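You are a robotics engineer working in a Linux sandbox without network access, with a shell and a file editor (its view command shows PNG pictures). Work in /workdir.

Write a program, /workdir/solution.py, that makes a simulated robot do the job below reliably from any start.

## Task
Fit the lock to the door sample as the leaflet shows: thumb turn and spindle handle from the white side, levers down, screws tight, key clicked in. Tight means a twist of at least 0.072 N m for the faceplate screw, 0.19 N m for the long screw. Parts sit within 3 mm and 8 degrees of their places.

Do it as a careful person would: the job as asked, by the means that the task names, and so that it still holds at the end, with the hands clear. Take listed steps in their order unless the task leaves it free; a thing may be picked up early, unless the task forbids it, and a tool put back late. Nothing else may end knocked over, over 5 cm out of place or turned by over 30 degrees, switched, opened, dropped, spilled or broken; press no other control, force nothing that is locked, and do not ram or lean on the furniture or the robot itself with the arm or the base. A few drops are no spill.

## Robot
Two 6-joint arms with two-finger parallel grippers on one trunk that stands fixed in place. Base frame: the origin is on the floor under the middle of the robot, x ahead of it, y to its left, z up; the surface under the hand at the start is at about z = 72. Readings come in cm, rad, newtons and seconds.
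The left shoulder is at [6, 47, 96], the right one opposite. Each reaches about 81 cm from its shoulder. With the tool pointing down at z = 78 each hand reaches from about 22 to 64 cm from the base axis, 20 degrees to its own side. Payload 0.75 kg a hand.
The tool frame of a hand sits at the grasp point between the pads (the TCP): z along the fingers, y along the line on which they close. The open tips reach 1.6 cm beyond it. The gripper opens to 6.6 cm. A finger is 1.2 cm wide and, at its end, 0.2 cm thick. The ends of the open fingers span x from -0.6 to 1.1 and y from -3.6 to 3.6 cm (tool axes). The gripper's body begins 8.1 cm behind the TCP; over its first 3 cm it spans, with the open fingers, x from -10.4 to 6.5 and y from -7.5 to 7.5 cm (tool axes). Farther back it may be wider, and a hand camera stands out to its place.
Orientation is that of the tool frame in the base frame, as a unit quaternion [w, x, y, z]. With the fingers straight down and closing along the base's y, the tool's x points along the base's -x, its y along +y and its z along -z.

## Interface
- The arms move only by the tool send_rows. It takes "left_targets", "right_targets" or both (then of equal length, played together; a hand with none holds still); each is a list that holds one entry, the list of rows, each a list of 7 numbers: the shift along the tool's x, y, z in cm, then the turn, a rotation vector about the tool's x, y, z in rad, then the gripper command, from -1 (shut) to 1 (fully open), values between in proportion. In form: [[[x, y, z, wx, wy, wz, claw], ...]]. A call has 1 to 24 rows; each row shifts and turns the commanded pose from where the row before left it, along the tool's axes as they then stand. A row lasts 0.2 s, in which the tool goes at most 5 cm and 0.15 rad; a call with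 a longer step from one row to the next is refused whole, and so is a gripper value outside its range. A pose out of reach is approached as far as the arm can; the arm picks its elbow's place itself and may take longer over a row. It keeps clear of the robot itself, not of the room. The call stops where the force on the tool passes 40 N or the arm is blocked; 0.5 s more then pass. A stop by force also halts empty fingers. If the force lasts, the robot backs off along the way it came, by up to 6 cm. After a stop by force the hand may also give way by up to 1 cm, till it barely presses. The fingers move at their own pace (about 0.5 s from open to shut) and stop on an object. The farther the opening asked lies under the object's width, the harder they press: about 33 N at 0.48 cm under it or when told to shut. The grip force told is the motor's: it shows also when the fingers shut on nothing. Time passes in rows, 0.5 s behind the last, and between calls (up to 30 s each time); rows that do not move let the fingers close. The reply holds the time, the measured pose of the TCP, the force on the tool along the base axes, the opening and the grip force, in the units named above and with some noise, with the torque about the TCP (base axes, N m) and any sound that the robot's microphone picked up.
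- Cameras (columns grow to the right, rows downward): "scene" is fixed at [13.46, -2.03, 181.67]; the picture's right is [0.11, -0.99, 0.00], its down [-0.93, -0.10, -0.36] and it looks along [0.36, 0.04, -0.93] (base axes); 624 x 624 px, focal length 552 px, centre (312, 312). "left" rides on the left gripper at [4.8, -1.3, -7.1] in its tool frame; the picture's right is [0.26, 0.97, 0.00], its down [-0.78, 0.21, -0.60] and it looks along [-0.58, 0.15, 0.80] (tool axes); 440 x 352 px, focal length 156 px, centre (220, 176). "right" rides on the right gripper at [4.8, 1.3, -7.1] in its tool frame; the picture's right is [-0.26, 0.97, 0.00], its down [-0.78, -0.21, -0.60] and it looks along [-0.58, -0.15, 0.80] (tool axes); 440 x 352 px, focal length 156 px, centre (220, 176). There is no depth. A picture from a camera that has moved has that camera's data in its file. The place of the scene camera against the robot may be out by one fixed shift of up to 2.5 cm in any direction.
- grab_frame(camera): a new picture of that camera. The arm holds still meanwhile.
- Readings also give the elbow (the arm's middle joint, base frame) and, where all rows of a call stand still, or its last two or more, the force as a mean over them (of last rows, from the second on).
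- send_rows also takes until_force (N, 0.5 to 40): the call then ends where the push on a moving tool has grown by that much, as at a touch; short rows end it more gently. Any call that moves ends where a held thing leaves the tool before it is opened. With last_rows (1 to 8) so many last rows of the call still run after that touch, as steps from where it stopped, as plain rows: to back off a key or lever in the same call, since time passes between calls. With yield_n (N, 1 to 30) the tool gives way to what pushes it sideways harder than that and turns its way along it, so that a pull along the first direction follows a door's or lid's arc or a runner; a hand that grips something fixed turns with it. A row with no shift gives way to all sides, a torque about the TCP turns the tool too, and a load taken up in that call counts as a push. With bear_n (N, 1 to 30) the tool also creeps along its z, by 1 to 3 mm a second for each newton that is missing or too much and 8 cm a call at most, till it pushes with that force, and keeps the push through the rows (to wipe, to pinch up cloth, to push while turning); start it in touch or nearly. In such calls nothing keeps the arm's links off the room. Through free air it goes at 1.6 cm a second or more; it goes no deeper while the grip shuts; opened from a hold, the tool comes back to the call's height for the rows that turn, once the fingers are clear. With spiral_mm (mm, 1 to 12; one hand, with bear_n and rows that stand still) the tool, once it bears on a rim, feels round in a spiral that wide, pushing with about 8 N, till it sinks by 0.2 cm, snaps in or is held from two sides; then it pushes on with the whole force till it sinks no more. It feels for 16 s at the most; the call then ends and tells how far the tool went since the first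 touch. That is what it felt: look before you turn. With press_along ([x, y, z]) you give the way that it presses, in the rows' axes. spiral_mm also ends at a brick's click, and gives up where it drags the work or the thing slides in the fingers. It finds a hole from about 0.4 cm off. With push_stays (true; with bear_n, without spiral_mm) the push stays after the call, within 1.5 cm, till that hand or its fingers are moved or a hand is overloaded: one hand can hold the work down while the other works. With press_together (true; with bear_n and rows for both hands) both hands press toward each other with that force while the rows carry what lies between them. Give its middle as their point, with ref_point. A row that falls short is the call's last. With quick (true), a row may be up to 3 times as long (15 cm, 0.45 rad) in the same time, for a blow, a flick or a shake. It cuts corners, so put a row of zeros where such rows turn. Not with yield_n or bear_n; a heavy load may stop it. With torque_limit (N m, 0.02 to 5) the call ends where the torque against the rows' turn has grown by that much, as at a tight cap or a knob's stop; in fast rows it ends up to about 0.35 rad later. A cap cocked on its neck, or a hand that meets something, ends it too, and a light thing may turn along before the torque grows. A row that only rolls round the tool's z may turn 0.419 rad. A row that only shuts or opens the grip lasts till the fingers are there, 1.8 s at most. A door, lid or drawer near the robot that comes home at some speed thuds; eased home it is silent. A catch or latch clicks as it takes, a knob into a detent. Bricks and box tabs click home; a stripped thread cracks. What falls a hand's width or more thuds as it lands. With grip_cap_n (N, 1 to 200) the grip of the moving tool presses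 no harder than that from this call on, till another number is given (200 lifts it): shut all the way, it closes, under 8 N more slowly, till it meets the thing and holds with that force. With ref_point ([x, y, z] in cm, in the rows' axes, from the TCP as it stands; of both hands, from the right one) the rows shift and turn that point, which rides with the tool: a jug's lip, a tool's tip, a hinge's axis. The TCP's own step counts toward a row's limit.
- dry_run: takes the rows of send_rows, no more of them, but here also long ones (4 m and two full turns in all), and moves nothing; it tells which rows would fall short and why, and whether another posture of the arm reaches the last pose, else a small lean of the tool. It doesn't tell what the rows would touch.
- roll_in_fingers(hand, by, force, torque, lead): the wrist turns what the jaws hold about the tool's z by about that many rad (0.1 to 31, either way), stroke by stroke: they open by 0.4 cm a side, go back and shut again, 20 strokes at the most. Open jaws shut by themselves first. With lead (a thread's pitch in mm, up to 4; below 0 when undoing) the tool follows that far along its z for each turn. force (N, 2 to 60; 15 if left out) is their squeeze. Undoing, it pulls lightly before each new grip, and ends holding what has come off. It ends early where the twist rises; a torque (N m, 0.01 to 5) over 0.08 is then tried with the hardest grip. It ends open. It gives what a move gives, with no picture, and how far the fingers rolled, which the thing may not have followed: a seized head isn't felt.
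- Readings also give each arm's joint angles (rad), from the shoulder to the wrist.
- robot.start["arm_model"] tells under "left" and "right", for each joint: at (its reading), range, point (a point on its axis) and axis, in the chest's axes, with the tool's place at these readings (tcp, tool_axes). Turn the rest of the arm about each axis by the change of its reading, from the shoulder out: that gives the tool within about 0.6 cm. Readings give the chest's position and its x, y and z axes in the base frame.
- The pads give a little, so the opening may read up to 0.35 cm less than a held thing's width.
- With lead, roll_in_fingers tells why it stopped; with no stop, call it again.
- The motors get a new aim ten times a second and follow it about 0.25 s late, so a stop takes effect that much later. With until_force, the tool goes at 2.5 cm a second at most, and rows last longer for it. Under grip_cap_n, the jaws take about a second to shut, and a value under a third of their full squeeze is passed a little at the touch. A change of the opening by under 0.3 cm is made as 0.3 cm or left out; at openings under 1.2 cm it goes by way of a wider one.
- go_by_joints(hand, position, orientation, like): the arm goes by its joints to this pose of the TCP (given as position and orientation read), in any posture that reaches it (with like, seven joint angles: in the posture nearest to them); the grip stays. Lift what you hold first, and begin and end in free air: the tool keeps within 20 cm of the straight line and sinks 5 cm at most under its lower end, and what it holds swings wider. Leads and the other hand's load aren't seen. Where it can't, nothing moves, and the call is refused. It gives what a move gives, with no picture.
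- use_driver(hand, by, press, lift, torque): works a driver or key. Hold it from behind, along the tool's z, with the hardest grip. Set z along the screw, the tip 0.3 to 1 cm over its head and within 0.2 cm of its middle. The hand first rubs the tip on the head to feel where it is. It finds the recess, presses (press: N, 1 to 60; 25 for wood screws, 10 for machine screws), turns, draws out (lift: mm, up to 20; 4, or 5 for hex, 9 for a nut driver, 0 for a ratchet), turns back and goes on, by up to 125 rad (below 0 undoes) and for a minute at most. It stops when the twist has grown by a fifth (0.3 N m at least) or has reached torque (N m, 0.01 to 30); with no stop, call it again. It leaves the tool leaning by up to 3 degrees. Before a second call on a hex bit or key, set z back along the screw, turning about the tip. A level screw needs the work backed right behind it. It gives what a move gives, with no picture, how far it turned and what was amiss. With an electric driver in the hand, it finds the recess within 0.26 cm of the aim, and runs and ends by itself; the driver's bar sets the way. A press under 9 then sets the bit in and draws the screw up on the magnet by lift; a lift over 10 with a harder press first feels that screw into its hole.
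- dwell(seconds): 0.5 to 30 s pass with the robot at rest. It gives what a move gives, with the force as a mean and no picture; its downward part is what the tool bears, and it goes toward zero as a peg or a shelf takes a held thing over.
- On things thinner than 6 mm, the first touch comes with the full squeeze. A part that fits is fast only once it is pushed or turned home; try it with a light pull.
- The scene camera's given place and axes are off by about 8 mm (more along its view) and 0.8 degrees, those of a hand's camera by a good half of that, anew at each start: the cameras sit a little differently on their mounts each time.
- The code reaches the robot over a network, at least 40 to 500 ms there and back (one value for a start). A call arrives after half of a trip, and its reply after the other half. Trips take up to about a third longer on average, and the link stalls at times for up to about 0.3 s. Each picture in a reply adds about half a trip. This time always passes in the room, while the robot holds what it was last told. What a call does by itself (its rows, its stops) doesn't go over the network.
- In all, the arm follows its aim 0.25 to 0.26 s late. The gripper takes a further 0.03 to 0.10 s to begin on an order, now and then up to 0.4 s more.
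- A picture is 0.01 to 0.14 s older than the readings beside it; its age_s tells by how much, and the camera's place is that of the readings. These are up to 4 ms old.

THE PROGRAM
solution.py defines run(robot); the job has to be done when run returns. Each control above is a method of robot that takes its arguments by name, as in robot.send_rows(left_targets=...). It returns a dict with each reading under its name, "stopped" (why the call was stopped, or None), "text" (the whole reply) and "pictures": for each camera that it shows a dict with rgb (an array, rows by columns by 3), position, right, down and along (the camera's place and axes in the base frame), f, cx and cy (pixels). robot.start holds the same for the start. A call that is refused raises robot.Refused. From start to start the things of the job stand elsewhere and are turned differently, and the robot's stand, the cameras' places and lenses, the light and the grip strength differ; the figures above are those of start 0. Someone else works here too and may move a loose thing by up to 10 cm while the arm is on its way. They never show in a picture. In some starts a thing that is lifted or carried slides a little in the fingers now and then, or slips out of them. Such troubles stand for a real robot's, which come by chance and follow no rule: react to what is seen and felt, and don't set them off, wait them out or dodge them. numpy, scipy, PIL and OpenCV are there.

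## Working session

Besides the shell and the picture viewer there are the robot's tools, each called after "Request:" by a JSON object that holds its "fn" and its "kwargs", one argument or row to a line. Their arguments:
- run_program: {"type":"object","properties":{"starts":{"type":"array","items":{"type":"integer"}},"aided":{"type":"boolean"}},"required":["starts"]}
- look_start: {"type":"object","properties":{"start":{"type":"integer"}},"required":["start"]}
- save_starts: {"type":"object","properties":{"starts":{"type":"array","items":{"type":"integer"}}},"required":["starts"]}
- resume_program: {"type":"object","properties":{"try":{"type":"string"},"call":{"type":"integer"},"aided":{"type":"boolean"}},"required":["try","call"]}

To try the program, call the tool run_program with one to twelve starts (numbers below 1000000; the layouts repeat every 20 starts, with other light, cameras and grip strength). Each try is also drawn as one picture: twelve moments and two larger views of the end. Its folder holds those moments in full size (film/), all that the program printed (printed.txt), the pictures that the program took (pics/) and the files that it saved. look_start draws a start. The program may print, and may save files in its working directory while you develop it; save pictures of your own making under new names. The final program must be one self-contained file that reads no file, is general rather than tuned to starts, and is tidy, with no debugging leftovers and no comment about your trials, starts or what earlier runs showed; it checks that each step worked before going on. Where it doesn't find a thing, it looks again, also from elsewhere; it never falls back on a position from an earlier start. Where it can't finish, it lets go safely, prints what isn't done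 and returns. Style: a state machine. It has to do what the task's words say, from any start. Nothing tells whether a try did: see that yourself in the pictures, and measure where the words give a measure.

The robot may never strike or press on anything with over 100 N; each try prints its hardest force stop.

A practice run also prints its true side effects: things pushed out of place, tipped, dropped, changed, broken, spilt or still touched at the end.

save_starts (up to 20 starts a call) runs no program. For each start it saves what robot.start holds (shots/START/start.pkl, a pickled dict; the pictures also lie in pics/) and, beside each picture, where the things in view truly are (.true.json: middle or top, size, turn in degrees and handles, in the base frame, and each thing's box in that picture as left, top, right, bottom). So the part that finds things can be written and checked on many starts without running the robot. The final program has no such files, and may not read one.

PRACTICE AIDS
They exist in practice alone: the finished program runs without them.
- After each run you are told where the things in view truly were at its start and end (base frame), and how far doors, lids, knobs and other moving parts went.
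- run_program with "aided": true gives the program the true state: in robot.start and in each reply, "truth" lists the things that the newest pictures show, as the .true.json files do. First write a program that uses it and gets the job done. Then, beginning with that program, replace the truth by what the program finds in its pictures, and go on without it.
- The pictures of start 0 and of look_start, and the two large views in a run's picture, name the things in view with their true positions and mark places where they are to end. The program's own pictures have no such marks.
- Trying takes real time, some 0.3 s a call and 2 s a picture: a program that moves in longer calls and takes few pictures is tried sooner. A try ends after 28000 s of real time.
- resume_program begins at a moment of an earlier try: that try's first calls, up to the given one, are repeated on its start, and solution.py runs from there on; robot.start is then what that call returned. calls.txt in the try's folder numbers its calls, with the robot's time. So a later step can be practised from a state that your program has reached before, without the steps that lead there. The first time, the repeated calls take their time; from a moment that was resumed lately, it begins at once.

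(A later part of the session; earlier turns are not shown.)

```bash
cd /workdir; cat src/58_arm.py
```

```text
# ----------------------------------------------------------------------------
# One arm: its calibration, its ways through free air and its closed-loop moves.
# ----------------------------------------------------------------------------

class Trouble(Exception):
    """A step did not go as planned."""


def claw_for(opening):
    return float(np.clip(opening / 3.3 - 1, -1, 1))


class Links(Frame):
    """The chain from shoulder to tool; its error is each joint's offset from its reading."""

    def __init__(self, scene, base, sense):
        super().__init__(scene, base, np.eye(4), np.eye(6) * (1.8 * DEG) ** 2)
        self.sense, self.readings, self.offsets = sense, np.zeros(6), np.zeros(6)

    def own_effect(self):
        return jacobian(self.sense, self.readings + self.offsets)

    def correct(self, step):
        self.offsets = self.offsets + step
        self.local = chain(self.sense, self.readings + self.offsets)[0]


class Friction:
    """Learns by how much each joint's aim must lead it: sag + way * drag."""
    SCATTER = np.array([0.9, 1.5, 2.2, 3, 2.5, 4]) * 1e-3
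    SAG_DOUBT, DRAG_DOUBT = np.array([1, 7, 6, 8, 6, 5]) * 1e-3, np.array([0.6, 2.5, 1.2, 1, 1, 1]) * 1e-3

    def __init__(self):
        self.sag = np.array([0, -13, -3, 0, 0, 0]) * 1e-3
        self.usual = np.array([2.3, 14.5, 7, 2.5, 3, 2]) * 1e-3
        self.drag, self.covariance = self.usual, np.zeros((6, 2, 2))
        self.forget(1.0)

    def forget(self, share):
        self.drag = self.drag + share * (self.usual - self.drag)
        self.covariance *= 1 - share
        self.covariance[:, 0, 0] += share * self.SAG_DOUBT ** 2
        self.covariance[:, 1, 1] += share * self.DRAG_DOUBT ** 2

    def lead(self, ways):
        return self.sag + ways * self.drag

    def learn(self, lags, moved, ways):
        """A joint that moved shows its lead; one that stuck shows only that it needs more."""
        short = np.clip(1.5e-3 - moved * ways, 0, 2.5e-3)
        pattern = np.column_stack([np.ones(6), ways]) * (ways != 0)[:, None]
        cross = np.einsum("jab,jb->ja", self.covariance, pattern)
        sigma = np.sqrt((cross * pattern).sum(1) + self.SCATTER ** 2)
        excess = np.clip((ways * (lags - self.lead(ways)) - short) / sigma, -3, 3)
        beyond = np.sqrt(2 / np.pi) / erfcx(excess / np.sqrt(2))
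        surprise, told = np.where(short > 0, [beyond, beyond * (beyond - excess)], [excess, np.ones(6)])
        gain = cross / sigma[:, None]
        self.sag = self.sag + gain[:, 0] * surprise * ways
        self.drag = np.clip(self.drag + gain[:, 1] * surprise * ways, 0.3 * self.usual, 1.6 * self.usual)
        self.covariance -= told[:, None, None] * gain[:, :, None] * gain[:, None]


class Arm:
    STIFFNESS = np.array([43, 265, 227, 30, 100, 10.0])    # N m / rad
    LEVERS = np.array([60, 55, 40, 14, 22, 10.0])          # about how far the hand goes per rad
    WEIGHTS = np.array([8.0, 8.0, 3.5])                    # N, as if they hung at the elbow, the wrist and the tool
    SHOULDER_LIFTS = 10.2                                  # N m
    SLACK = doubt(0.07, 0.15, lever=(0, 0, 10))            # what the calibration cannot explain
    SUBSETS = [np.flatnonzero(mask >> np.arange(6) & 1) for mask in range(64)]
    FIXTURES = [(pose((-1, 0, 41)), np.array([18.5, 70, 41.5]), False)]

    def __init__(self, robot, scene, name):
        self.robot, self.scene, self.name = robot, scene, name
        self.sense = -1 if name == "left" else 1
        self.shoulder = pose((6, -47 * self.sense, 96))
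        self.base = Frame(scene, None, self.shoulder, doubt(0.4, 0.5))
        self.links = Links(scene, self.base, self.sense)
        self.tool = Frame(scene, self.links, np.eye(4), self.SLACK)
        self.friction, self.claw, self.load, self.backing = Friction(), 1.0, None, None
        self.read(robot.start)
        self.command, self.aim, self.target = self.measured, self.joints, self.joints
        self.ways = np.zeros(6)
        data = robot.start["pictures"][name]
        view = pose(data["position"], axes(data["along"], data["right"]))
        self.camera = Frame(scene, self.tool, inverse(self.measured) @ view, doubt(0.4, 0.4))
        self.lens = data
        scene.arms.append(self)

    @property
    def other(self):
        return next(arm for arm in self.scene.arms if arm is not self)

    @property
    def joints(self):
        return self.links.readings

    @property
    def holds(self):
        return self.opening > max(self.load.taken["width"] - 0.6, 0.08)

    # Readings

    def read(self, reply):
        w, x, y, z = reply[self.name + "_orientation"]
        self.measured = pose(reply[self.name + "_position"], Rotation.from_quat([x, y, z, w]).as_matrix())
        self.opening = reply[self.name + "_grip_width"]
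        joints = np.delete(reply[self.name + "_joint angles"], 2)
        trust = np.repeat([0.12, 0.7], 3)
        miss = trust * difference(self.measured, self.shoulder @ chain(self.sense, joints)[0])
        effect = trust[:, None] * jacobian(self.sense, joints)
        joints = joints + np.linalg.solve(effect.T @ effect + np.eye(6), effect.T @ miss)
        way = np.abs(joints - self.joints).sum()
        self.links.readings = joints
        self.links.correct(0)
        if way > 0.004:
            self.fade(np.exp(-way / 0.8))
            self.friction.forget(min(0.3 * way + way ** 2, 1.0))

    def fade(self, kept):
        """What was learnt of the slack holds only near the posture where it was seen."""
        slot, covariance = self.tool.slot, self.scene.covariance
        covariance[slot] *= kept
        covariance[:, slot] *= kept
        covariance[slot, slot] += (1 - kept ** 2) * self.SLACK
        self.tool.local = between(np.eye(4), self.tool.local, kept)

    def call(self, method, **arguments):
        reply = method(**arguments)
        for arm in self.scene.arms:
            arm.read(reply)
        return self.listen(reply)

    def listen(self, reply):
        for sound in re.findall(r"\b(click|snap|pop)", reply["text"]):
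            self.scene.clicks += sound != "pop"
            if sound != "click":
                self.scene.snapped = sound == "snap"
        return reply

    def look(self):
        return self.masked(self.listen(self.robot.grab_frame(camera=self.name))["pictures"][self.name])

    def masked(self, data):
        picture = Picture(data, self.camera.pose)
        for side in (-1, 1):
            picture.cover(place(self.tool.pose, finger_hull(self.opening, side)), 2)
        return picture

    # Postures

    def solve(self, tools):
        """Both sets of joint readings at which the tool truly has these poses."""
        return postures(self.sense, inverse(self.base.pose) @ tools @ inverse(self.tool.local)) - self.links.offsets

    def nearest(self, tool, joints):
        options = self.solve(tool)
        options[:, 3::2] = (options[:, 3::2] - joints[3::2] + np.pi) % (2 * np.pi) + joints[3::2] - np.pi
        return options[np.argmin(np.nan_to_num(np.abs(options - joints).sum(1)))]

    def balls(self, joints, opening=None, laden=True):
        """Centres and radii of balls that fill out the arm and its load."""
        tool, _, pivots = chain(self.sense, joints + self.links.offsets)
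        shares = np.linspace(0, 1, 6)[:, None]
        centres = [hands(tool, self.opening if opening is None else opening),
                   pivots[..., 2:3, :] * (1 - shares) + pivots[..., 3:4, :] * shares]
        radii = [HAND_RADII, np.full(6, 4.0)]
        if laden and self.load is not None:
            balls = self.load.shape.balls(self.load.local)
            centres.append(place(tool, balls[:, :3]))
            radii.append(balls[:, 3])
        return place(self.base.pose, np.concatenate(centres, -2)), np.concatenate(radii)

    def solids(self):
        centres, radii = self.balls(self.joints, laden=False)
        return [(pose(centre, self.tool.pose[:3, :3]), np.full(3, 0.75 * radius), False)
                for centre, radius in zip(centres, radii)]

    def span(self, point):
        return np.linalg.norm(flat(point - self.shoulder[:3, 3]), axis=-1)

    def clearance(self, joints, without=(), opening=None, laden=True, alone=False, coming=()):
        """The least gap that the arm leaves in each posture to the bench, the things and the other arm,
        also in the postures that this is coming to."""
        centres, radii = self.balls(joints, opening, laden)
        gap = np.minimum(gaps(centres, radii, self.scene.solids([self.load, *without]) + self.FIXTURES),
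                         (centres[..., 2] - radii).min(-1) - self.scene.floor)
        if alone:
            return gap
        for posture in (self.other.joints, *coming):
            others, their_radii = self.other.balls(posture, laden=False)
            apart = (cdist(centres.reshape(-1, 3), others) - their_radii).min(1).reshape(centres.shape[:-1])
            gap = np.minimum(gap, (apart - radii).min(-1) - 0.5)
        return gap

    def route(self, goal, tilt=180, margin=2.5):
        """Postures that lead to a goal through free air, with the load tilted by no more than asked."""
        start = self.joints
        ends = np.array([start, goal])
        allowed = np.minimum(self.clearance(ends) - 0.3, margin)
        if leeway(goal) < -0.1 or allowed[1] < -1:
            raise Trouble(f"something is in the {self.name} arm's way")
        up = chain(self.sense, start)[0][2, :3]

        def clear(joints):
            away = np.abs((joints[:, None] - ends) * self.LEVERS).sum(2)
            upright = chain(self.sense, joints)[0][:, 2, :3] @ up >= np.cos(min(tilt, 180) * DEG) - 1e-9
            return upright & (self.clearance(joints) > np.minimum((allowed + 0.08 * away).min(1), margin))

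        def free(a, b):
            return clear(np.linspace(a, b, int(np.abs((b - a) * self.LEVERS).sum() / 2.5) + 3)).all()

        if free(start, goal):
            return [goal]
        samples = start + np.clip(RANDOM.uniform(-0.3, 1.3, (500, 1)), 0, 1) * (goal - start)
        scatter, upward = [0.3, 0.3, 0.4, 0.4, 0.4, 0.4], [0, -0.6, 0.1, 0, 0.2, 0]
        samples += RANDOM.uniform(0, 1, (500, 1)) * (RANDOM.normal(size=(500, 6)) * scatter + upward)
        samples = samples[leeway(samples) > 0]
        nodes = np.vstack([ends, samples[clear(samples)][:120]])
        lengths, checked = cdist(nodes * self.LEVERS, nodes * self.LEVERS) ** 1.2 + 8, set()
        for _ in range(600):
            distances, before = dijkstra(lengths, indices=0, return_predecessors=True)
            if np.isinf(distances[1]):
                break
            path = [1]
            while path[0]:
                path.insert(0, before[path[0]])
            for a, b in zip(path, path[1:]):
                if (a, b) not in checked and not free(nodes[a], nodes[b]):
                    lengths[a, b] = lengths[b, a] = 0
                    break
                checked.add((a, b))
            else:
                return list(nodes[path[1:]])
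        return None

    def vantage(self, points, direction, distance, coming=()):
        """A posture from which the camera sees the points from about that direction and distance."""
        count, middle = 3000, np.mean(points, 0)
        picture = self.masked(self.lens)
        wander = np.linspace(0, 1, count)[:, None]
        views = unit(unit(direction) + 0.45 * wander * RANDOM.normal(size=(count, 3)))
        ranges = distance * (1 + wander * RANDOM.uniform(size=(count, 1)))
        sides = unit(np.cross(views, RANDOM.normal(size=(count, 3))))
        cameras = np.tile(np.eye(4), (count, 1, 1))
        aside = spin(1, RANDOM.normal(size=count) * 0.2) @ spin(0, RANDOM.uniform(-0.65, -0.2, count))
        cameras[:, :3, :3] = np.stack([sides, np.cross(views, sides), views], 2) @ aside
        cameras[:, :3, 3] = middle - views * ranges
        local = (points - cameras[:, None, :3, 3]) @ cameras[:, :3, :3]
        pixels = picture.centre + picture.f * local[..., :2] / np.maximum(local[..., 2:], 0.1)
        shown = np.mean([picture.shows(pixels + [0, shift], 15) for shift in (0, 15)], (0, 2))
        joints = self.solve(cameras @ inverse(self.camera.local))
        cost = (8 * (1 - shown) + 3 * np.linalg.norm(views - unit(direction), axis=1) + 2 * ranges[:, 0] / distance
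                + 0.008 * np.abs((joints - self.joints) * self.LEVERS).sum(-1) + 0.15 * np.abs(joints[..., 3]))
        cost[(leeway(joints) < 0.03) | (np.abs(joints[..., 4]) < 0.2)] = np.inf
        cost, joints, free = cost.ravel(), joints.reshape(-1, 6), []
        order = np.argsort(cost)[:np.isfinite(cost).sum()]
        while len(order) and len(free) < 25:
            free += list(order[:200][self.clearance(joints[order[:200]], coming=coming) > 2.2][:25])
            order = order[200:]
        if not free:
            raise Trouble(f"the {self.name} arm finds no place to look from")
        solids = self.other.solids()
        return joints[min(free, key=lambda i: cost[i] + 8 * hidden(cameras[i % count, :3, 3], points, solids).mean())]

    # Moves

    def rows_to(self, aims, pace):
        """Rows that lead the aim through these joint angles, easing off at both ends unless the arm lags far."""
        path, marks = np.array([self.aim, *aims]), [0.0]
        for start, end in zip(path, path[1:]):
            tools = chain(self.sense, np.linspace(start, end, 5))[0]
            motion = np.array([difference(b, a) for a, b in zip(tools, tools[1:])])
            marks.append(marks[-1] + max(4 * np.linalg.norm(motion[:, :3], axis=1).max(), 1e-3,
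                                         4 * np.linalg.norm(motion[:, 3:], axis=1).max() / 0.03,
                                         np.abs(end - start).max() / 0.035))
        stops, lag = [0.0], np.abs((self.aim - self.joints) * self.LEVERS).max()
        while stops[-1] < marks[-1]:
            done, left = stops[-1], marks[-1] - stops[-1]
            eased = max(min(0.5 + 0.7 * done, 0.15 + 0.55 * left), lag - 4.5)
            stops.append(min(done + min(pace, eased), marks[-1]))
        stops = sorted({*stops[1:], *np.array(marks[1:])[np.diff(marks) > 2 * pace]})
        aims = np.column_stack([np.interp(stops, marks, angles) for angles in path.T])
        return [self.row_to(aim) for aim in self.spare_shoulder(aims)]

    def row_to(self, aim):
        change = inverse(self.command) @ self.shoulder @ chain(self.sense, aim)[0]
        shift, twist = change[:3, 3].round(2), turn_vector(change[:3, :3]).round(4)
        self.aim, self.command = aim, self.command @ pose(shift, turn(twist))
        return [*shift.tolist(), *twist.tolist(), self.claw]

    def spare_shoulder(self, aims):
        """Far out and laden, the shoulder's motor is near its limit and only creeps up; it gets more rows there."""
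        tools, _, pivots = chain(self.sense, aims)
        weights = self.WEIGHTS + (0, 0, 0 if self.load is None else self.load.weight)
        torques = np.linalg.norm(flat(weights @ np.hstack([pivots[:, 2:4], tools[:, None, :3, 3]])), axis=1) / 100
        starts = np.vstack([self.aim, aims[:-1]])
        counts = 2 + (torques > self.SHOULDER_LIFTS) * np.maximum(starts - aims, 0)[:, 1] / 0.003
        return np.vstack([np.linspace(start, end, int(count))[1:] for start, end, count in zip(starts, aims, counts)])

    def send(self, rows):
        for first in range(0, len(rows), 24):
            reply = self.call(self.robot.send_rows, **{self.name + "_targets": [rows[first:first + 24]]})
            if reply["stopped"] or "out of reach" in reply["text"]:
                self.rest()
                if reply["stopped"]:
                    raise Trouble(reply["stopped"])
                return

    def rest(self):
        """Sets the aim to where the arm is; so it is known again after a move that was cut short."""
        self.target, self.ways = self.joints, np.zeros(6)
        self.aim = self.joints + self.friction.sag + self.give(self.joints)
        self.command = self.shoulder @ chain(self.sense, self.aim)[0]
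        x, y, z, w = Rotation.from_matrix(self.command[:3, :3]).as_quat().tolist()
        goal = dict(hand=self.name, position=self.command[:3, 3].tolist(), orientation=[w, x, y, z],
                    like=np.insert(self.aim, 2, 0).tolist())
        try:
            self.call(self.robot.go_by_joints, **goal)
        except self.robot.Refused:
            self.other.relax()
            self.call(self.robot.go_by_joints, **goal)

    def give(self, joints, force=np.zeros(3)):
        """How far the soft joints yield when the tool bears its load and pushes with a force."""
        effect = jacobian(self.sense, joints)
        torques = force @ effect[:3]
        if self.load is not None:
            lever = chain(self.sense, joints)[0][:3, :3] @ place(self.load.local, self.load.centre)
            torques = torques + self.load.weight * (carry(lever) @ effect)[2]
        return torques / 100 / self.STIFFNESS

    def follow(self, targets, pace=4.0, force=np.zeros(3), free=True):
        """Leads the joints through these readings, the tool pushing with a force."""
        before, aims = self.joints, []
        for target in targets:
            step = target - self.target
            self.ways = np.where(np.abs(step) > 0.004 * np.abs(step).max(), np.sign(step), self.ways)
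            is_long = np.abs(step * self.LEVERS).sum() > 5
            for stop in ([target - 0.98 * step, target] if is_long else [target]):
                aims.append(stop + self.friction.lead(self.ways) + self.give(stop, force))
            self.target = target
        self.send(self.rows_to(aims, pace))
        if free:
            self.friction.learn(self.aim - self.joints - self.give(self.joints), self.joints - before, self.ways)

    def travel(self, goal, pace=4.0, tilt=180):
        for _ in range(4):
            route = self.route(goal, tilt) or self.route(goal, 2 * tilt) or self.route(goal, margin=1.5)
            if route is None:
                break
            self.follow(route, pace)
            if np.abs(self.joints - goal).max() < 0.1:
                return
            self.rest()
        raise Trouble(f"the {self.name} arm finds no free way")

    def track(self, tools):
        """The joint readings along tool poses, going on from the last target."""
        targets = [self.target]
        for tool in tools:
            targets.append(self.nearest(tool, targets[-1]))
            if leeway(targets[-1]) < -0.04:
                raise Trouble(f"the {self.name} arm cannot reach that far")
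        return targets[1:]

    def line(self, goal, pace=1.5, free=True):
        """Moves the tool straight to a pose."""
        start, self.target = self.tool.pose, self.joints
        step = difference(goal, start)
        count = int(max(np.linalg.norm(step[:3]), 25 * np.linalg.norm(step[3:])) / pace) + 1
        self.follow(self.track([between(start, goal, (i + 1) / count) for i in range(count)]), free=free)

    def settle(self, goal, tolerance, tries=10, free=True):
        """Brings the tool to a pose within a covariance, each time by the joints that spoil the least."""
        weight = np.linalg.cholesky(np.linalg.inv(tolerance)).T
        for _ in range(tries):
            miss = weight @ difference(goal, self.tool.pose)
            if np.linalg.norm(miss) < 1:
                return True
            effect = weight @ self.tool.effect()[:, self.links.slot]
            noise = ((effect * Friction.SCATTER) ** 2).sum(0)
            options = []
            for subset in self.SUBSETS[1:]:
                part, step = effect[:, subset], np.zeros(6)
                step[subset] = np.linalg.solve(part.T @ part + 200 * np.eye(len(subset)), part.T @ miss)
                options.append((((miss - effect @ step) ** 2).sum() + noise[subset].sum(), step))
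            step = min(options, key=lambda option: option[0])[1]
            self.target, self.ways = self.joints, np.zeros(6)
            self.follow([self.joints + step], free=free)
        return np.linalg.norm(weight @ difference(goal, self.tool.pose)) < 1

    def lean(self, goal, way, force=np.zeros(3)):
        """Aims the tool at a pose that it nears along a way, to push with a force there.
        On a level way, a joint that has run on too far is led back."""
        before, target = self.track([shifted(goal, -0.1 * way), goal])
        astray = (np.abs(target - self.joints) * self.LEVERS > 0.2) & (abs(way[2]) < 0.5)
        self.target = np.where(astray, self.joints, before)
        self.follow([target], force=force, free=False)

    def haul(self, goal, limit, stride=0.8, force=np.zeros(3)):
        """Moves the tool straight to a pose against a load, by a force up to a limit; returns the way left."""
        way = unit(goal[:3, 3] - self.tool.pose[:3, 3])
        for _ in range(70):
            left = way @ difference(goal, self.tool.pose)[:3]
            if left < 0.15 or force @ way > limit:
                break
            stop = shifted(goal, -way * max(left - stride, 0))
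            self.lean(stop, way, force)
            miss = difference(stop, self.tool.pose)[:3]
            force = force + 1.5 * miss + 1.5 * way * np.clip(miss @ way / min(left, stride), -1, 1)
        return left

    def back_off(self, way=3.5):
        self.line(self.tool.pose @ pose(-way * Z))

    def relax(self, force=np.zeros(3)):
        """Leaves the tool where it is, pushing with no more than a force."""
        self.target, self.ways = self.joints, np.zeros(6)
        self.follow([self.joints], pace=1.5, force=force, free=False)

    def utmost(self, way):
        """The hardest push along a way; for more the aim would lead so far that the arm counts as blocked."""
        lead = self.give(self.joints, way) - self.give(self.joints)
        return 7 / np.linalg.norm(jacobian(self.sense, self.joints)[:3] @ lead)

    def fading_rows(self, way, opening):
        """Rows in which a push along a way fades; while a little of it is left, the fingers go to an opening."""
        light, slack = (self.target + self.friction.sag + self.give(self.target, force * way) for force in (3.5, 0))
        rows = [self.row_to(aim) for aim in np.linspace(self.aim, light, 4)[1:]]
        self.claw = claw_for(opening)
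        return [*rows, [0, 0, 0, 0, 0, 0, self.claw], self.row_to(slack)]

    def grip(self, opening):
        self.claw = claw_for(opening)
        self.send([[0, 0, 0, 0, 0, 0, self.claw]] * 2)
        return self.opening
```

```bash
cd /workdir; cat src/40_vision.py; sed -n 1,240p src/30_models.py
```

```text
# ----------------------------------------------------------------------------
# Vision: fitting shapes to the edges of a picture.
# ----------------------------------------------------------------------------

def sharp(slope, around):
    """What is left of a slope beyond that around it: much of an outline, little of a gleam or shadow."""
    return 1.4 * (slope - np.clip(around, np.minimum(slope, 0), np.maximum(slope, 0)))


class Picture:
    """A picture, the pose of its camera, and the part of it that the fingers leave free."""
    TURNS, SPREADS = 16, (15, 9, 5, 3, 1)

    def __init__(self, data, camera):
        self.rgb = np.asarray(data["rgb"], np.float32)
        self.camera = camera
        self.f, self.centre = data["f"], np.array([data["cx"], data["cy"]]) - 0.5
        self.free = np.ones(self.rgb.shape[:2], bool)
        self.maps = {}

    @cached_property
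    def channels(self):
        red, green, blue = cv2.split(self.rgb)
        channels = cv2.merge([(red + green + blue) / 3, 1.2 * (red - blue), 1.2 * (red - green)])
        return cv2.GaussianBlur(channels, (0, 0), 0.6)

    @cached_property
    def gain(self):
        return 130 / (cv2.GaussianBlur(self.channels[..., 0], (0, 0), 5) + 40)

    @cached_property
    def slopes(self):
        """To the right and downward, for each channel."""
        smooth = cv2.GaussianBlur(self.channels, (0, 0), 0.7)
        slopes = [cv2.Sobel(smooth, cv2.CV_32F, dx, 1 - dx, scale=0.125) * self.gain[..., None] for dx in (1, 0)]
        return np.array([cv2.split(sharp(slope, cv2.GaussianBlur(slope, (0, 0), 2))) for slope in slopes])

    @property
    def eye(self):
        return self.camera[:3, 3]

    def project(self, points):
        local = (points - self.eye) @ self.camera[:3, :3]
        depth = np.maximum(local[..., 2], 0.3)
        return self.centre + self.f * local[..., :2] / depth[..., None], depth

    def shows(self, pixels, border=3):
        height, width = self.free.shape
        u, v = np.round(pixels[..., 0]).astype(int), np.round(pixels[..., 1]).astype(int)
        inside = (u >= border) & (u < width - border) & (v >= border) & (v < height - border)
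        return inside & self.free[np.clip(v, 0, height - 1), np.clip(u, 0, width - 1)]

    def cover(self, points, margin):
        """Marks the hull of the points as hidden."""
        blind = np.zeros(self.free.shape, np.uint8)
        cv2.fillConvexPoly(blind, cv2.convexHull(self.project(points)[0].astype(np.int32)), 1)
        self.free &= cv2.dilate(blind, np.ones((2 * margin + 1,) * 2, np.uint8)) == 0

    @staticmethod
    def strength(slope, cue):
        """How much the channels' slopes across an edge look like the expected ones."""
        size = np.sqrt((slope ** 2).sum(0))
        signed = sum(channel * CUES[cue, i] for i, channel in enumerate(slope))
        return np.where(cue == ANY, size, np.maximum(1.2 * signed, 0.3 * size))

    def edge_maps(self, kind):
        """For a kind of edge, by cue and direction: how near such an edge is, at several spreads."""
        if kind not in self.maps:
            cue, sector = divmod(kind, self.TURNS)
            c, s = np.float32(turn(Z * 2 * np.pi * sector / self.TURNS)[:2, 0])
            across, along = self.slopes[0] * c + self.slopes[1] * s, self.slopes[1] * c - self.slopes[0] * s
            value = np.maximum(self.strength(across, cue) - np.sqrt((along ** 2).sum(0)) - 1, 0)
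            peak = cv2.dilate(value, None)
            value = value / (peak + 5) * value / (peak + 1e-3)
            value[~self.free] = value[[0, -1]] = value[:, [0, -1]] = 0.25
            value = (255 * value).astype(np.uint8)
            self.maps[kind] = [cv2.blur(cv2.dilate(value, np.ones((n, n))), (n, n)) for n in self.SPREADS]
        return self.maps[kind]

    def likeness(self, kinds, level, pixels):
        """How near each row of pixels lies to edges of their kinds, from 0 to 1."""
        height, width = self.free.shape
        u, v = (np.clip((pixels[..., i] + 0.5).astype(np.int32), 0, size - 1) for i, size in enumerate((width, height)))
        kinds, which = np.unique(kinds, return_inverse=True)
        maps = np.array([self.edge_maps(kind)[level] for kind in kinds])
        return maps.take((which * height + v) * width + u).mean(-1) / 255


class Sighting:
    """The edge points that a picture should show of a shape at a pose."""

    def __init__(self, picture, shape, where, solids=()):
        self.picture, self.origin = picture, where[:3, 3]
        rotation = where[:3, :3]
        rows, keep = shape.edges_from(place(inverse(where), picture.eye))
        points = place(where, rows[:, :3])
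        pixels, depth = picture.project(points)
        keep &= (depth > 1.5) & picture.shows(pixels)
        keep[keep] = ~hidden(picture.eye, points[keep], shape.solids_at(where) + list(solids))
        self.index = np.flatnonzero(keep)
        rows, self.points, self.pixels = rows[keep], points[keep], pixels[keep]
        ahead = (np.eye(3)[:2] * picture.f - (self.pixels - picture.centre)[..., None] * Z) / depth[keep, None, None]
        ahead = ahead @ picture.camera[:3, :3].T
        self.flow = np.concatenate([ahead, np.cross((self.points - self.origin)[:, None], ahead)], 2)
        tangent = np.einsum("nij,nj->ni", ahead, rows[:, 3:6] @ rotation.T)
        outward = np.einsum("nij,nj->ni", ahead, rows[:, 6:9] @ rotation.T)
        self.normals = unit(tangent[:, ::-1] * [1, -1])
        self.normals[(self.normals * outward).sum(1) < 0] *= -1
        self.cues = rows[:, 9].astype(int)
        self.weights = rows[:, 10] * np.minimum(np.linalg.norm(tangent, axis=1) * rows[:, 11] / 3, 1.5)
        self.across = np.einsum("ni,nij->nj", self.normals, self.flow)

    def sample(self, count):
        """So many of the points, chosen by weight, and their kinds of edge."""
        share = np.cumsum(self.weights) / self.weights.sum()
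        chosen = np.searchsorted(share, (np.arange(count) + 0.5) / count)
        angles = np.arctan2(self.normals[chosen, 1], self.normals[chosen, 0])
        sectors = np.round(angles / (2 * np.pi) * Picture.TURNS).astype(int) % Picture.TURNS
        sectors = np.where(self.cues[chosen] == ANY, sectors % (Picture.TURNS // 2), sectors)
        return chosen, self.cues[chosen] * Picture.TURNS + sectors

    def search(self, covariance, count):
        """The steps within the covariance that best lay the points on edges, best first."""
        chosen, kinds = self.sample(200)
        flow, across = self.flow[chosen].reshape(-1, 6), self.across[chosen]
        prior, metric = np.linalg.inv(covariance), across.T @ across / len(across)
        steps = np.vstack([np.zeros(6), RANDOM.normal(size=(5000, 6)) @ np.linalg.cholesky(covariance).T * 1.2])
        reach = np.sqrt(np.trace(metric @ covariance))
        for level, spread in enumerate(Picture.SPREADS):
            if spread > 2 * reach + 3:
                continue
            for _ in range(2):
                pixels = self.pixels[chosen] + (steps @ flow.T).reshape(len(steps), -1, 2)
                score = self.picture.likeness(kinds, level, pixels) - 0.002 * ((steps @ prior) * steps).sum(1)
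                best = self.distinct(steps[np.argsort(-score)[:600]], metric, 0.3 * spread, 100)
                scatter = np.linalg.cholesky(np.linalg.inv(prior * 4 + metric * 6 / (0.5 * spread + 0.5) ** 2))
                steps = np.vstack([best, np.repeat(best, 2000 // len(best), 0)])
                steps[len(best):] += RANDOM.normal(size=(len(steps) - len(best), 6)) @ scatter.T
        return self.distinct(best, metric, 1.5, count)

    @staticmethod
    def distinct(steps, metric, apart, count):
        """The first steps that differ from each other by so many pixels."""
        inner = steps @ metric @ steps.T
        near = np.diag(inner)[:, None] + np.diag(inner) - 2 * inner < apart ** 2
        left, taken = np.ones(len(steps), bool), []
        while left.any() and len(taken) < count:
            taken.append(left.argmax())
            left &= ~near[taken[-1]]
        return steps[taken]

    def measure(self, reach):
        """For each point: how far off the nearest fitting edge is, in pixels, and how clear."""
        offsets = np.arange(-reach - 3, reach + 3.01, 0.5)
        line = self.pixels[:, None] + offsets[:, None] * self.normals[:, None]
        side = (self.normals[:, ::-1] * [1, -1])[:, None]
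        profile = sum(cv2.remap(self.picture.channels, (line + k * side).astype(np.float32), None, cv2.INTER_CUBIC,
                                borderMode=cv2.BORDER_REPLICATE) for k in (-1, 0, 1)) / 3
        u, v = np.round(self.pixels).astype(int).T
        slope = (profile[:, 2:] - profile[:, :-2]) * self.picture.gain[v, u, None, None]
        slope = 0.75 * sharp(slope[:, 4:-4], (slope[:, :-8] + slope[:, 8:]) / 2)
        value = Picture.strength(np.moveaxis(slope, 2, 0), self.cues[:, None])
        before, here, after = value[:, :-2], value[:, 1:-1], value[:, 2:]
        offsets = offsets[6:-6]
        merit = np.where((here > before) & (here >= after), here, 0) * np.exp(-0.5 * (offsets / (0.6 * reach)) ** 2)
        rows, best = np.arange(len(value)), merit.argmax(1)
        before, here, after = before[rows, best], here[rows, best], after[rows, best]
        offset = offsets[best] + np.clip(0.25 * (after - before) / (2 * here - before - after + 1e-6), -0.3, 0.3)
        clarity = np.where(merit[rows, best] > 0, here ** 2 / (here ** 2 + 36), 0)
        return offset, clarity


class Fit:
    """Where each picture shows a shape, how surely, and the share of its edges that they show there."""

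    def __init__(self, poses, covariance, support=0.0, extent=0.0):
        self.poses, self.covariance, self.support, self.extent = poses, covariance, support, extent

    @property
    def proof(self):
        """The support, which counts for less where little of the shape is in view."""
        return self.support * self.extent / (self.extent + 5)

    def steps(self, guess):
        return np.concatenate([difference(where, guess) for where in self.poses])


class Fitting:
    """The search for a shape in pictures of one moment. Each has its own pose of the shape, as its
    camera may be off; the covariance of the steps from the guess to these poses ties them together."""

    def __init__(self, pictures, solids, shape, guess, covariance):
        self.pictures, self.shape, self.guess = pictures, shape, guess
        outline = shape.balls(guess)[:, :3]
        self.solids = [in_front(picture.eye, outline, others, 4) for picture, others in zip(pictures, solids)]
        self.start, self.prior = Fit([guess] * len(pictures), covariance), np.linalg.inv(covariance)

    def sighting(self, fit, i):
        return Sighting(self.pictures[i], self.shape, fit.poses[i], self.solids[i])

    def merit(self, fit):
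        step = fit.steps(self.guess)
        return fit.support - 0.003 * step @ self.prior @ step / len(self.pictures)

    def refine(self, fit, step, used):
        """Moves a fit by a step and draws it onto the nearest edges of the pictures that are used."""
        for reach in (4, 3, 2, 2):
            fit = Fit([nudged(*pair) for pair in zip(fit.poses, step.reshape(-1, 6))], fit.covariance)
            sightings = [(i, self.sighting(fit, i)) for i in used]
            sightings = [(i, sighting) for i, sighting in sightings if sighting.weights.sum() > 3]
            if not sightings:
                return self.start
            offset, clarity = np.hstack([sighting.measure(reach) for _, sighting in sightings])
            weights = np.hstack([sighting.weights for _, sighting in sightings])
            across = np.vstack([np.kron(np.eye(len(fit.poses))[i], sighting.across) for i, sighting in sightings])
            step, back = 0 * step, -fit.steps(self.guess)
            for scale in (0.5, 0.35, 0.25, 0.25):
                agreement = 1 / (1 + ((offset - across @ step) / (scale * reach)) ** 2)
                weighted = across.T * (weights * clarity * agreement)
                covariance = np.linalg.inv(weighted @ across + self.prior)
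                step = covariance @ (weighted @ offset + self.prior @ back)
        found = clarity * np.exp(-0.5 * ((offset - across @ step) / 0.8) ** 2)
        return Fit([nudged(*pair) for pair in zip(fit.poses, step.reshape(-1, 6))], covariance,
                   np.average(found, weights=weights), weights.sum())

    def leads(self, fit, i, covariance, count):
        """Steps from a fit, within the covariance, that lay the shape on edges of one picture."""
        sighting, own = self.sighting(fit, i), slice(6 * i, 6 * i + 6)
        if sighting.weights.sum() <= 3:
            return []
        steps = sighting.search(covariance[own, own], count)
        return steps @ np.linalg.solve(covariance[own, own], covariance[own])

    def best(self):
        every, still = range(len(self.pictures)), np.zeros(len(self.prior))
        fits = [self.refine(self.start, still, every)]
        for i in every:
            for step in self.leads(self.start, i, self.start.covariance, 3):
                fit = self.refine(self.start, step, [i])
                for j in set(every) - {i}:
                    fit = self.refine(fit, next(iter(self.leads(fit, j, 2 * fit.covariance, 1)), still), every)
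                fits.append(fit)
        best = max(fits, key=self.merit)
        for i in every:
            if np.abs(self.sighting(best, i).across @ difference(best.poses[i], self.guess)).max(initial=0) > 6:
                fits += [self.refine(best, step, every) for step in self.leads(best, i, 0.1 * self.start.covariance, 3)]
        return max(fits, key=self.merit)


# ----------------------------------------------------------------------------
# The things of the job.
# ----------------------------------------------------------------------------

DOOR_TOP, PLATE_FACE, HOLE_HEIGHT, PROUD = 18.5, 2.92, 13.5, 0.9
PILOT_X, LONG_SCREW_X, SPINDLE_X, CYLINDER_X = 10.1, -5.2, 3.5, -3.5
NECK, BEND, LEVER, TUBE, SPINDLE = 4.65, 1.38, 10.85, 0.95, 7.6
SCREWS = [("near screw", 2.4, (0, 4, 1.45)), ("far screw", 2.4, (0, 0, 1.45)), ("long screw", 5.8, (0, -4, 1.75))]
FINGERTIP = np.array([0.35, 0, 1.1])


def door_shape(lock_in=False, from_left=False):
    """Origin under the middle of the base; y to the white side, x to the spindle's end."""
    s, floor = Shape(), DOOR_TOP - 0.3
    s.LEAST = 0.58
    colour, y = ("grey", 2) if from_left else ("green", -2)
    s.block((-14.5, -8.5, 0), (14.5, 8.5, 1.9), DARK, 0.5, without=[-Z])
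    s.block((-13.52, -1.97, 1.9), (13.52, 1.97, floor), without=[Z])
    if not lock_in:
        s.outline([(-11.62, -1.2, DOOR_TOP), (11.62, -1.2, DOOR_TOP),
                   (11.62, 1.2, DOOR_TOP), (-11.62, 1.2, DOOR_TOP)], Z, ANY, 0.5)
        s.outline([(-7.66, -0.8, floor), (7.66, -0.8, floor), (7.66, 0.8, floor), (-7.66, 0.8, floor)], Z, DARK)
    for side in (-1, 1):
        face = side * PLATE_FACE
        s.tint("grey", (-13, side * 7, 1.5), (13, side * 7, 1.5), 6)
        s.tint(colour, (-12.5, y, 7 + 3 * side), (12.5, y, 7 + 3 * side), 8)
        s.edge((-13.52, side * 1.97, DOOR_TOP), (13.52, side * 1.97, DOOR_TOP), Z, side * Y)
        s.edge((side * 13.52, -1.97, DOOR_TOP), (side * 13.52, 1.97, DOOR_TOP), Z, side * X)
        s.box((-13.52, side * 1.2, floor), (13.52, side * 1.97, DOOR_TOP))
        s.box((side * 11.62, -1.97, floor), (side * 13.52, 1.97, DOOR_TOP))
        s.box((-8.5, side * 1.97, 11.5), (7.5, face, 15.5))
        s.outline([(-8.5, face, 11.5), (7.5, face, 11.5), (7.5, face, 15.5), (-8.5, face, 15.5)], side * Y)
        s.ring((SPINDLE_X, face, HOLE_HEIGHT), side * Y, 0.7, DARK, 2)
        s.ring((CYLINDER_X, face, HOLE_HEIGHT), side * Y, 0.93, DARK, 2, arc=2.4)
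        s.outline([(-4.2, face, 12.91), (-6.08, face, 12.91), (-6.08, face, 14.09), (-4.2, face, 14.09)],
                  side * Y, DARK, 2, closed=False)
        if not lock_in:
            s.ring((side * PILOT_X, 0, floor), Z, 0.25, DARK, 2)
    return s


def lock_shape():
    """Origin in the middle of the faceplate's top; x to the latch."""
    s = Shape()
    s.tint("grey", (-11, 0, 0), (-3.5, 0, 0), 5)
    s.tint("grey", (8.5, 0, 0), (11, 0, 0), 3)
    s.tint("yellow", (-1.4, 0, 0.8), (0.7, 0, 0.8), 3)
    s.tint("yellow", (4.8, 0, 0.5), (6.2, 0, 0.5), 2)
    s.box((-11.5, -1.11, -0.3), (11.5, 1.11, 0))
    s.outline([(-11.5, -1.11, 0), (11.5, -1.11, 0), (11.5, 1.11, 0), (-11.5, 1.11, 0)], Z)
    s.ring((LONG_SCREW_X, 0, 0), Z, 0.25, DARK, 2)
    s.block((-2.12, -0.41, 0), (1.37, 0.41, 1.96), WARM, 2)
    slope = unit(Z - 1.2 * Y)
    s.edge((4.2, 0.45, 1.17), (6.8, 0.45, 1.17), Y, slope, WARM)
    s.border((4.2, -0.49, 0), (6.8, -0.49, 0), slope, -Y, WARM)
    s.border((4.2, 0.45, 0), (6.8, 0.45, 0), Y, -Z, WARM)
    s.box((4.2, -0.05, 0), (6.8, 0.45, 0.5))
    s.box((4.2, 0.35, 0), (6.8, 0.45, 1))
    for side, x in ((-1, 4.2), (1, 6.8)):
        s.ring((side * PILOT_X, 0, 0), Z, 0.285, DARK, 3)
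        s.edge((x, -0.49, 0), (x, 0.45, 1.17), slope, side * X, WARM)
        s.edge((x, 0.45, 0), (x, 0.45, 1.17), Y, side * X, WARM)
    s.block((-7.5, -0.65, -7.4), (7.5, 0.65, -0.3), without=[Z])
    return s


def cylinder_shape():
    """Origin on the barrel's axis beside the screw hole; y to the thumb turn, x away from the tail."""
    s = Shape()
    s.STEP, s.LEAST = 0.12, 0.38
    s.tint("yellow", (0, -2.3, 0.2), (0, 2.3, 0.2), 4)
    s.tint("yellow", (-1.7, -2.3, 0.2), (-1.7, 2.3, 0.2), 4)
    s.tint("grey", (-0.8, 4.8, 0.2), (0.8, 4.8, 0.2), 3)
    s.rod((0, -2.99, 0), (0, 3.12, 0), 0.8, WARM)
    s.ring((0, -2.99, 0), -Y, 0.8, WARM, rim=True, arc=2.5)
    s.block((-2.48, -2.7, -0.465), (-0.6, 2.98, 0.465), WARM, without=[X, -Y])
    s.block((-2.43, -2.99, -0.44), (-0.65, -2.7, 0.44), WARM, without=[X, Y])
    s.ring((-1.725, 0, 0.465), Z, 0.375, DARK, 2)
    s.outline([(-0.48, -3, -0.15), (0.48, -3, -0.15), (0.48, -3, 0.15), (-0.48, -3, 0.15)], -Y, DARK, 2)
    s.border((-0.69, -2.7, 0.47), (-0.69, 3.0, 0.47), unit(Z - 0.5 * X), X, ANY, 0.7)
    s.rod((0, 3.12, 0), (0, 3.74, 0), 1.25, GREY, 0.5)
    s.ring((0, 3.12, 0), -Y, 1.25, GREY, 0.5, rim=True)
    s.ring((0, 3.74, 0), Y, 1.25, GREY, 0.5, rim=True)
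    s.block((-1.47, 3.77, -0.49), (1.47, 5.93, 0.49), GREY, 0.4, [-Y], rounding=0.2)
    return s


def key_shape():
    """Origin at the shoulder; y along the blade, z across its flat."""
    s = Shape()
    s.STEP = 0.1
    s.tint("red", (-0.5, -1.6, 0), (0.5, -1.6, 0), 3)
    s.tint("grey", (0, 0.6, 0), (0, 2.1, 0), 3)
    s.block((-1.25, -2.9, -0.37), (1.25, -0.27, 0.37), RED, rounding=0.2)
    s.box((-0.44, -0.27, -0.11), (0.44, 2.6, 0.11))
    for z in (-0.11, 0.11):
        s.outline([(-0.44, 0.1, z), (-0.44, 2.6, z), (0.44, 2.6, z), (0.44, 0.1, z)], np.sign(z) * Z, GREY, 1.5, False)
    return s


def driver_shape():
    """Origin at the bit's tip; z up the body, x away from the end of the bar that stands out."""
    s = Shape()
    s.tint("yellow", (0, 0, 12), (0, 0, 21.5), 3)
    s.tint("red", (-2.7, 0, 10.2), (-2, 0, 10.2), 2)
    s.block((-2.1, -2.1, 11.15), (2.1, 2.1, 22), WARM, 0.5, rounding=0.7)
    s.rod((0, 0, 9.4), (0, 0, 11.15), 1.4, DARK)
    s.rod((0, 0, 8.6), (0, 0, 9.4), 0.63, DARK, taper=0.96)
    s.ring((0, 0, 9.4), -Z, 1.4, DARK, 0.5, rim=True)
    s.ring((0, 0, 8.6), -Z, 0.63, DARK, rim=True)
    s.rod((0, 0, 0.8), (0, 0, 8.6), 0.32)
    s.rod((0, 0, 0), (0, 0, 0.8), 0.08, ANY, 3, taper=0.275)
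    s.ring((0, 0, 0), -Z, 0.08, ANY, 3, rim=True)
    for y in (-2.11, 2.11):
        s.outline([(-1.3, y, 12.6), (1.3, y, 12.6), (1.3, y, 19), (-1.3, y, 19)], np.sign(y) * Y, DARK, 0.5)
    s.block((-3.0, -0.39, 9.78), (-1.35, 0.39, 10.64), RED, 0.5, without=[X])
    return s


def screw_shape(length):
    """Origin on top of the head; z up."""
    s = Shape()
    s.STEP, s.LEAST, s.length = 0.1, 0.45, length
    s.tint("grey", (0, 0, -0.2), (0, 0, 0.3 - length), 5)
    s.ring((0, 0, 0), Z, 0.415, ANY, 3)
    s.rod((0, 0, -0.35), (0, 0, 0), 0.415)
    s.rod((0, 0, 0.05 - length), (0, 0, -0.35), 0.225, ANY, 2)
    s.ring((0, 0, -length), -Z, 0.21, ANY, 1, rim=True)
    return s


def handle_shape(spindle):
    """Origin at the neck's free end; y along the neck to the bend, the lever along -z."""
    s = Shape()
    s.LEAST = 0.45
    path = [(0, NECK + BEND * (np.sin(a) - 1), BEND * (np.cos(a) - 1)) for a in np.linspace(0, np.pi / 2, 4)]
    for a, b in zip([(0, 0, 0), *path], [*path, (0, NECK, -LEVER)]):
        s.rod(a, b, TUBE)
    s.tint("grey", (0, 0.6, 0), (0, 3.2, 0), 4)
    s.tint("grey", (0, NECK, -1.4), (0, NECK, 0.6 - LEVER), 6)
    s.ring((0, 0, 0), -Y, TUBE, ANY, 2, rim=True)
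    s.ring((0, NECK, -LEVER), -Z, TUBE, ANY, 2, rim=True)
    if spindle:
        s.tint("grey", (0, 0.5 - SPINDLE, 0), (0, -1, 0), 6)
        for z in (-0.9, 0.9):
            s.tint("wood", (0, 1 - SPINDLE, z), (0, -1.5, z), 5)
        s.block((-0.35, -SPINDLE, -0.35), (0.35, 0, 0.35), without=[Y])
    return s


def block_shape(low, high, weight=0.3):
    s = Shape()
    s.block(low, high, ANY, weight, without=[-Z])
    return s


def stand_shape(screws=()):
    """Origin in the middle of its top; with the screws that are given."""
    s = block_shape((-2, -6, -4.5), (2, 6, 0))
    s.tint("wood", (0, -6, 1.2), (0, 6, 1.2), 4)
    for screw in screws:
        head = (*screw.local[:2, 3], 1.2)
        s.tint("grey", head, head, 1)
        s = s.joined(screw.shape, screw.local)
    return s


def tool_block_shape():
    s = block_shape((-3.5, -5.25, 0), (3.5, 5.25, 7))
    s.LEAST = 0.48
    s.ring((0, 0, 7), Z, 0.52, DARK, 3)
    return s


def leaflet_shape():
    """Origin under the middle of its foot; the board leans back along x."""
    s = Shape()
    s.STEP, s.LEAST = 0.8, 0.65
    low, high = np.array([-9.65, 0, 0.2]), np.array([5.3, 0, 26.5])
    face = unit(np.cross(high - low, Y))
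    for level in (low + 0.06 * (high - low), (low + high) / 2):
        s.tint("grey", level - 20 * Y, level + 20 * Y, 15)
    s.outline([low - 21 * Y, low + 21 * Y, high + 21 * Y, high - 21 * Y], face, BRIGHT)
    s.solids.append((pose((low + high) / 2 - face, axes(face, Y)), np.array([21, 15.1, 1]), False))
    return s


def rest_shape(plate, pedestal):
    """A plate on the bench with a pedestal 2 cm high; each is given by two corners."""
    s = block_shape((*plate[0], 0), (*plate[1], 0.5))
    s.box((*pedestal[0], 0.5), (*pedestal[1], 2))
    return s


def finger_shape(opening):
    """The edges of the fingers that their own camera sees, in the tool's frame."""
    s = Shape()
    s.STEP = 0.1
    for side in (-1, 1):
        def inner(x, z):
            return np.array([x, side * (opening / 2 + 0.105 * (1.6 - z)), z])

        face = unit([0, -side, -0.105])
        s.border(inner(-0.1, 1.62), inner(0.81, 1.62), face, Z, DARK, 2)
        s.border(inner(-0.1, 1.62), inner(-2.56, -5), face, -X, DARK)
        s.border(inner(1.07, -4.27), inner(1.97, -5.22), face, -X, DARK)
        s.border(inner(0.8, -5.51), inner(1.7, -5.51), face, Z, DARK)
        s.border(inner(0.92, -3.5), inner(1.07, -4.27), face, -X, DARK)
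        tip, root = (0.81, side * (opening / 2 + 0.39), 1.62), (1.59, side * (opening / 2 + 1.91), -2.08)
        s.border(tip, root, X, side * Y, DARK)
        for x in (-1.2, 0.02, 1.23):
            s.ring(inner(x, -6.14), face, 0.1, DARK, 0.5)
    return s


def finger_hull(opening, side):
    corners = np.array([(0.8, 0, 1.6), (-0.2, 0, 1.6), (0.8, 0.35, 1.6), (2.9, 0.7, -5), (2.9, 2.3, -5),
                        (-2.6, 0.7, -5), (2.5, 0.7, -6.5), (2.5, 2.3, -6.5), (-3, 0.7, -6.9), (-3, 2.3, -6.9)])
    return (corners + Y * opening / 2) * [1, side, 1]


def hand_balls():
    """Balls that fill out the shut gripper: centres, their shifts for each cm of opening, and radii."""
    finger = [((0.15, 0.6), 0.27, 1.35, 0.32), ((-0.1, 0.62), 0.55, 0.45, 0.47), ((-0.35, 0.7), 0.85, -0.7, 0.62),
              ((-0.75, 0.85), 1.2, -2.2, 0.82), ((-1.3, 0, 1.3), 1.4, -4, 0.95), ((-1.7, 1.5), 1.7, -6.2, 1.4)]
    fingers = [(x, side * y, z, r, side / 2) for xs, y, z, r in finger for x in xs for side in (-1, 1)]
    body = [(x, y, -9.7, 1.9, 0) for x in (-2.2, 0, 2.2) for y in (-6, -3, 0, 3, 6)]
    body += [(5, y, -8.3, 1.8, 0) for y in (-1.2, 1.2)] + [(-8.2, y, -10.3, 2.6, 0) for y in (-1.2, 1.2)]
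    balls = np.array(fingers + body + [(-4, 0, -13, 2.5, 0), (0, 0, -14, 3.5, 0), (0, 0, -19, 4, 0)])
    return balls[:, :3], np.outer(balls[:, 4], Y), balls[:, 3]


HAND_CENTRES, HAND_SHIFTS, HAND_RADII = hand_balls()


def hands(tools, openings):
    """The centres of the gripper's balls at tool poses and openings."""
    return place(tools, HAND_CENTRES + np.multiply.outer(openings, HAND_SHIFTS))
```

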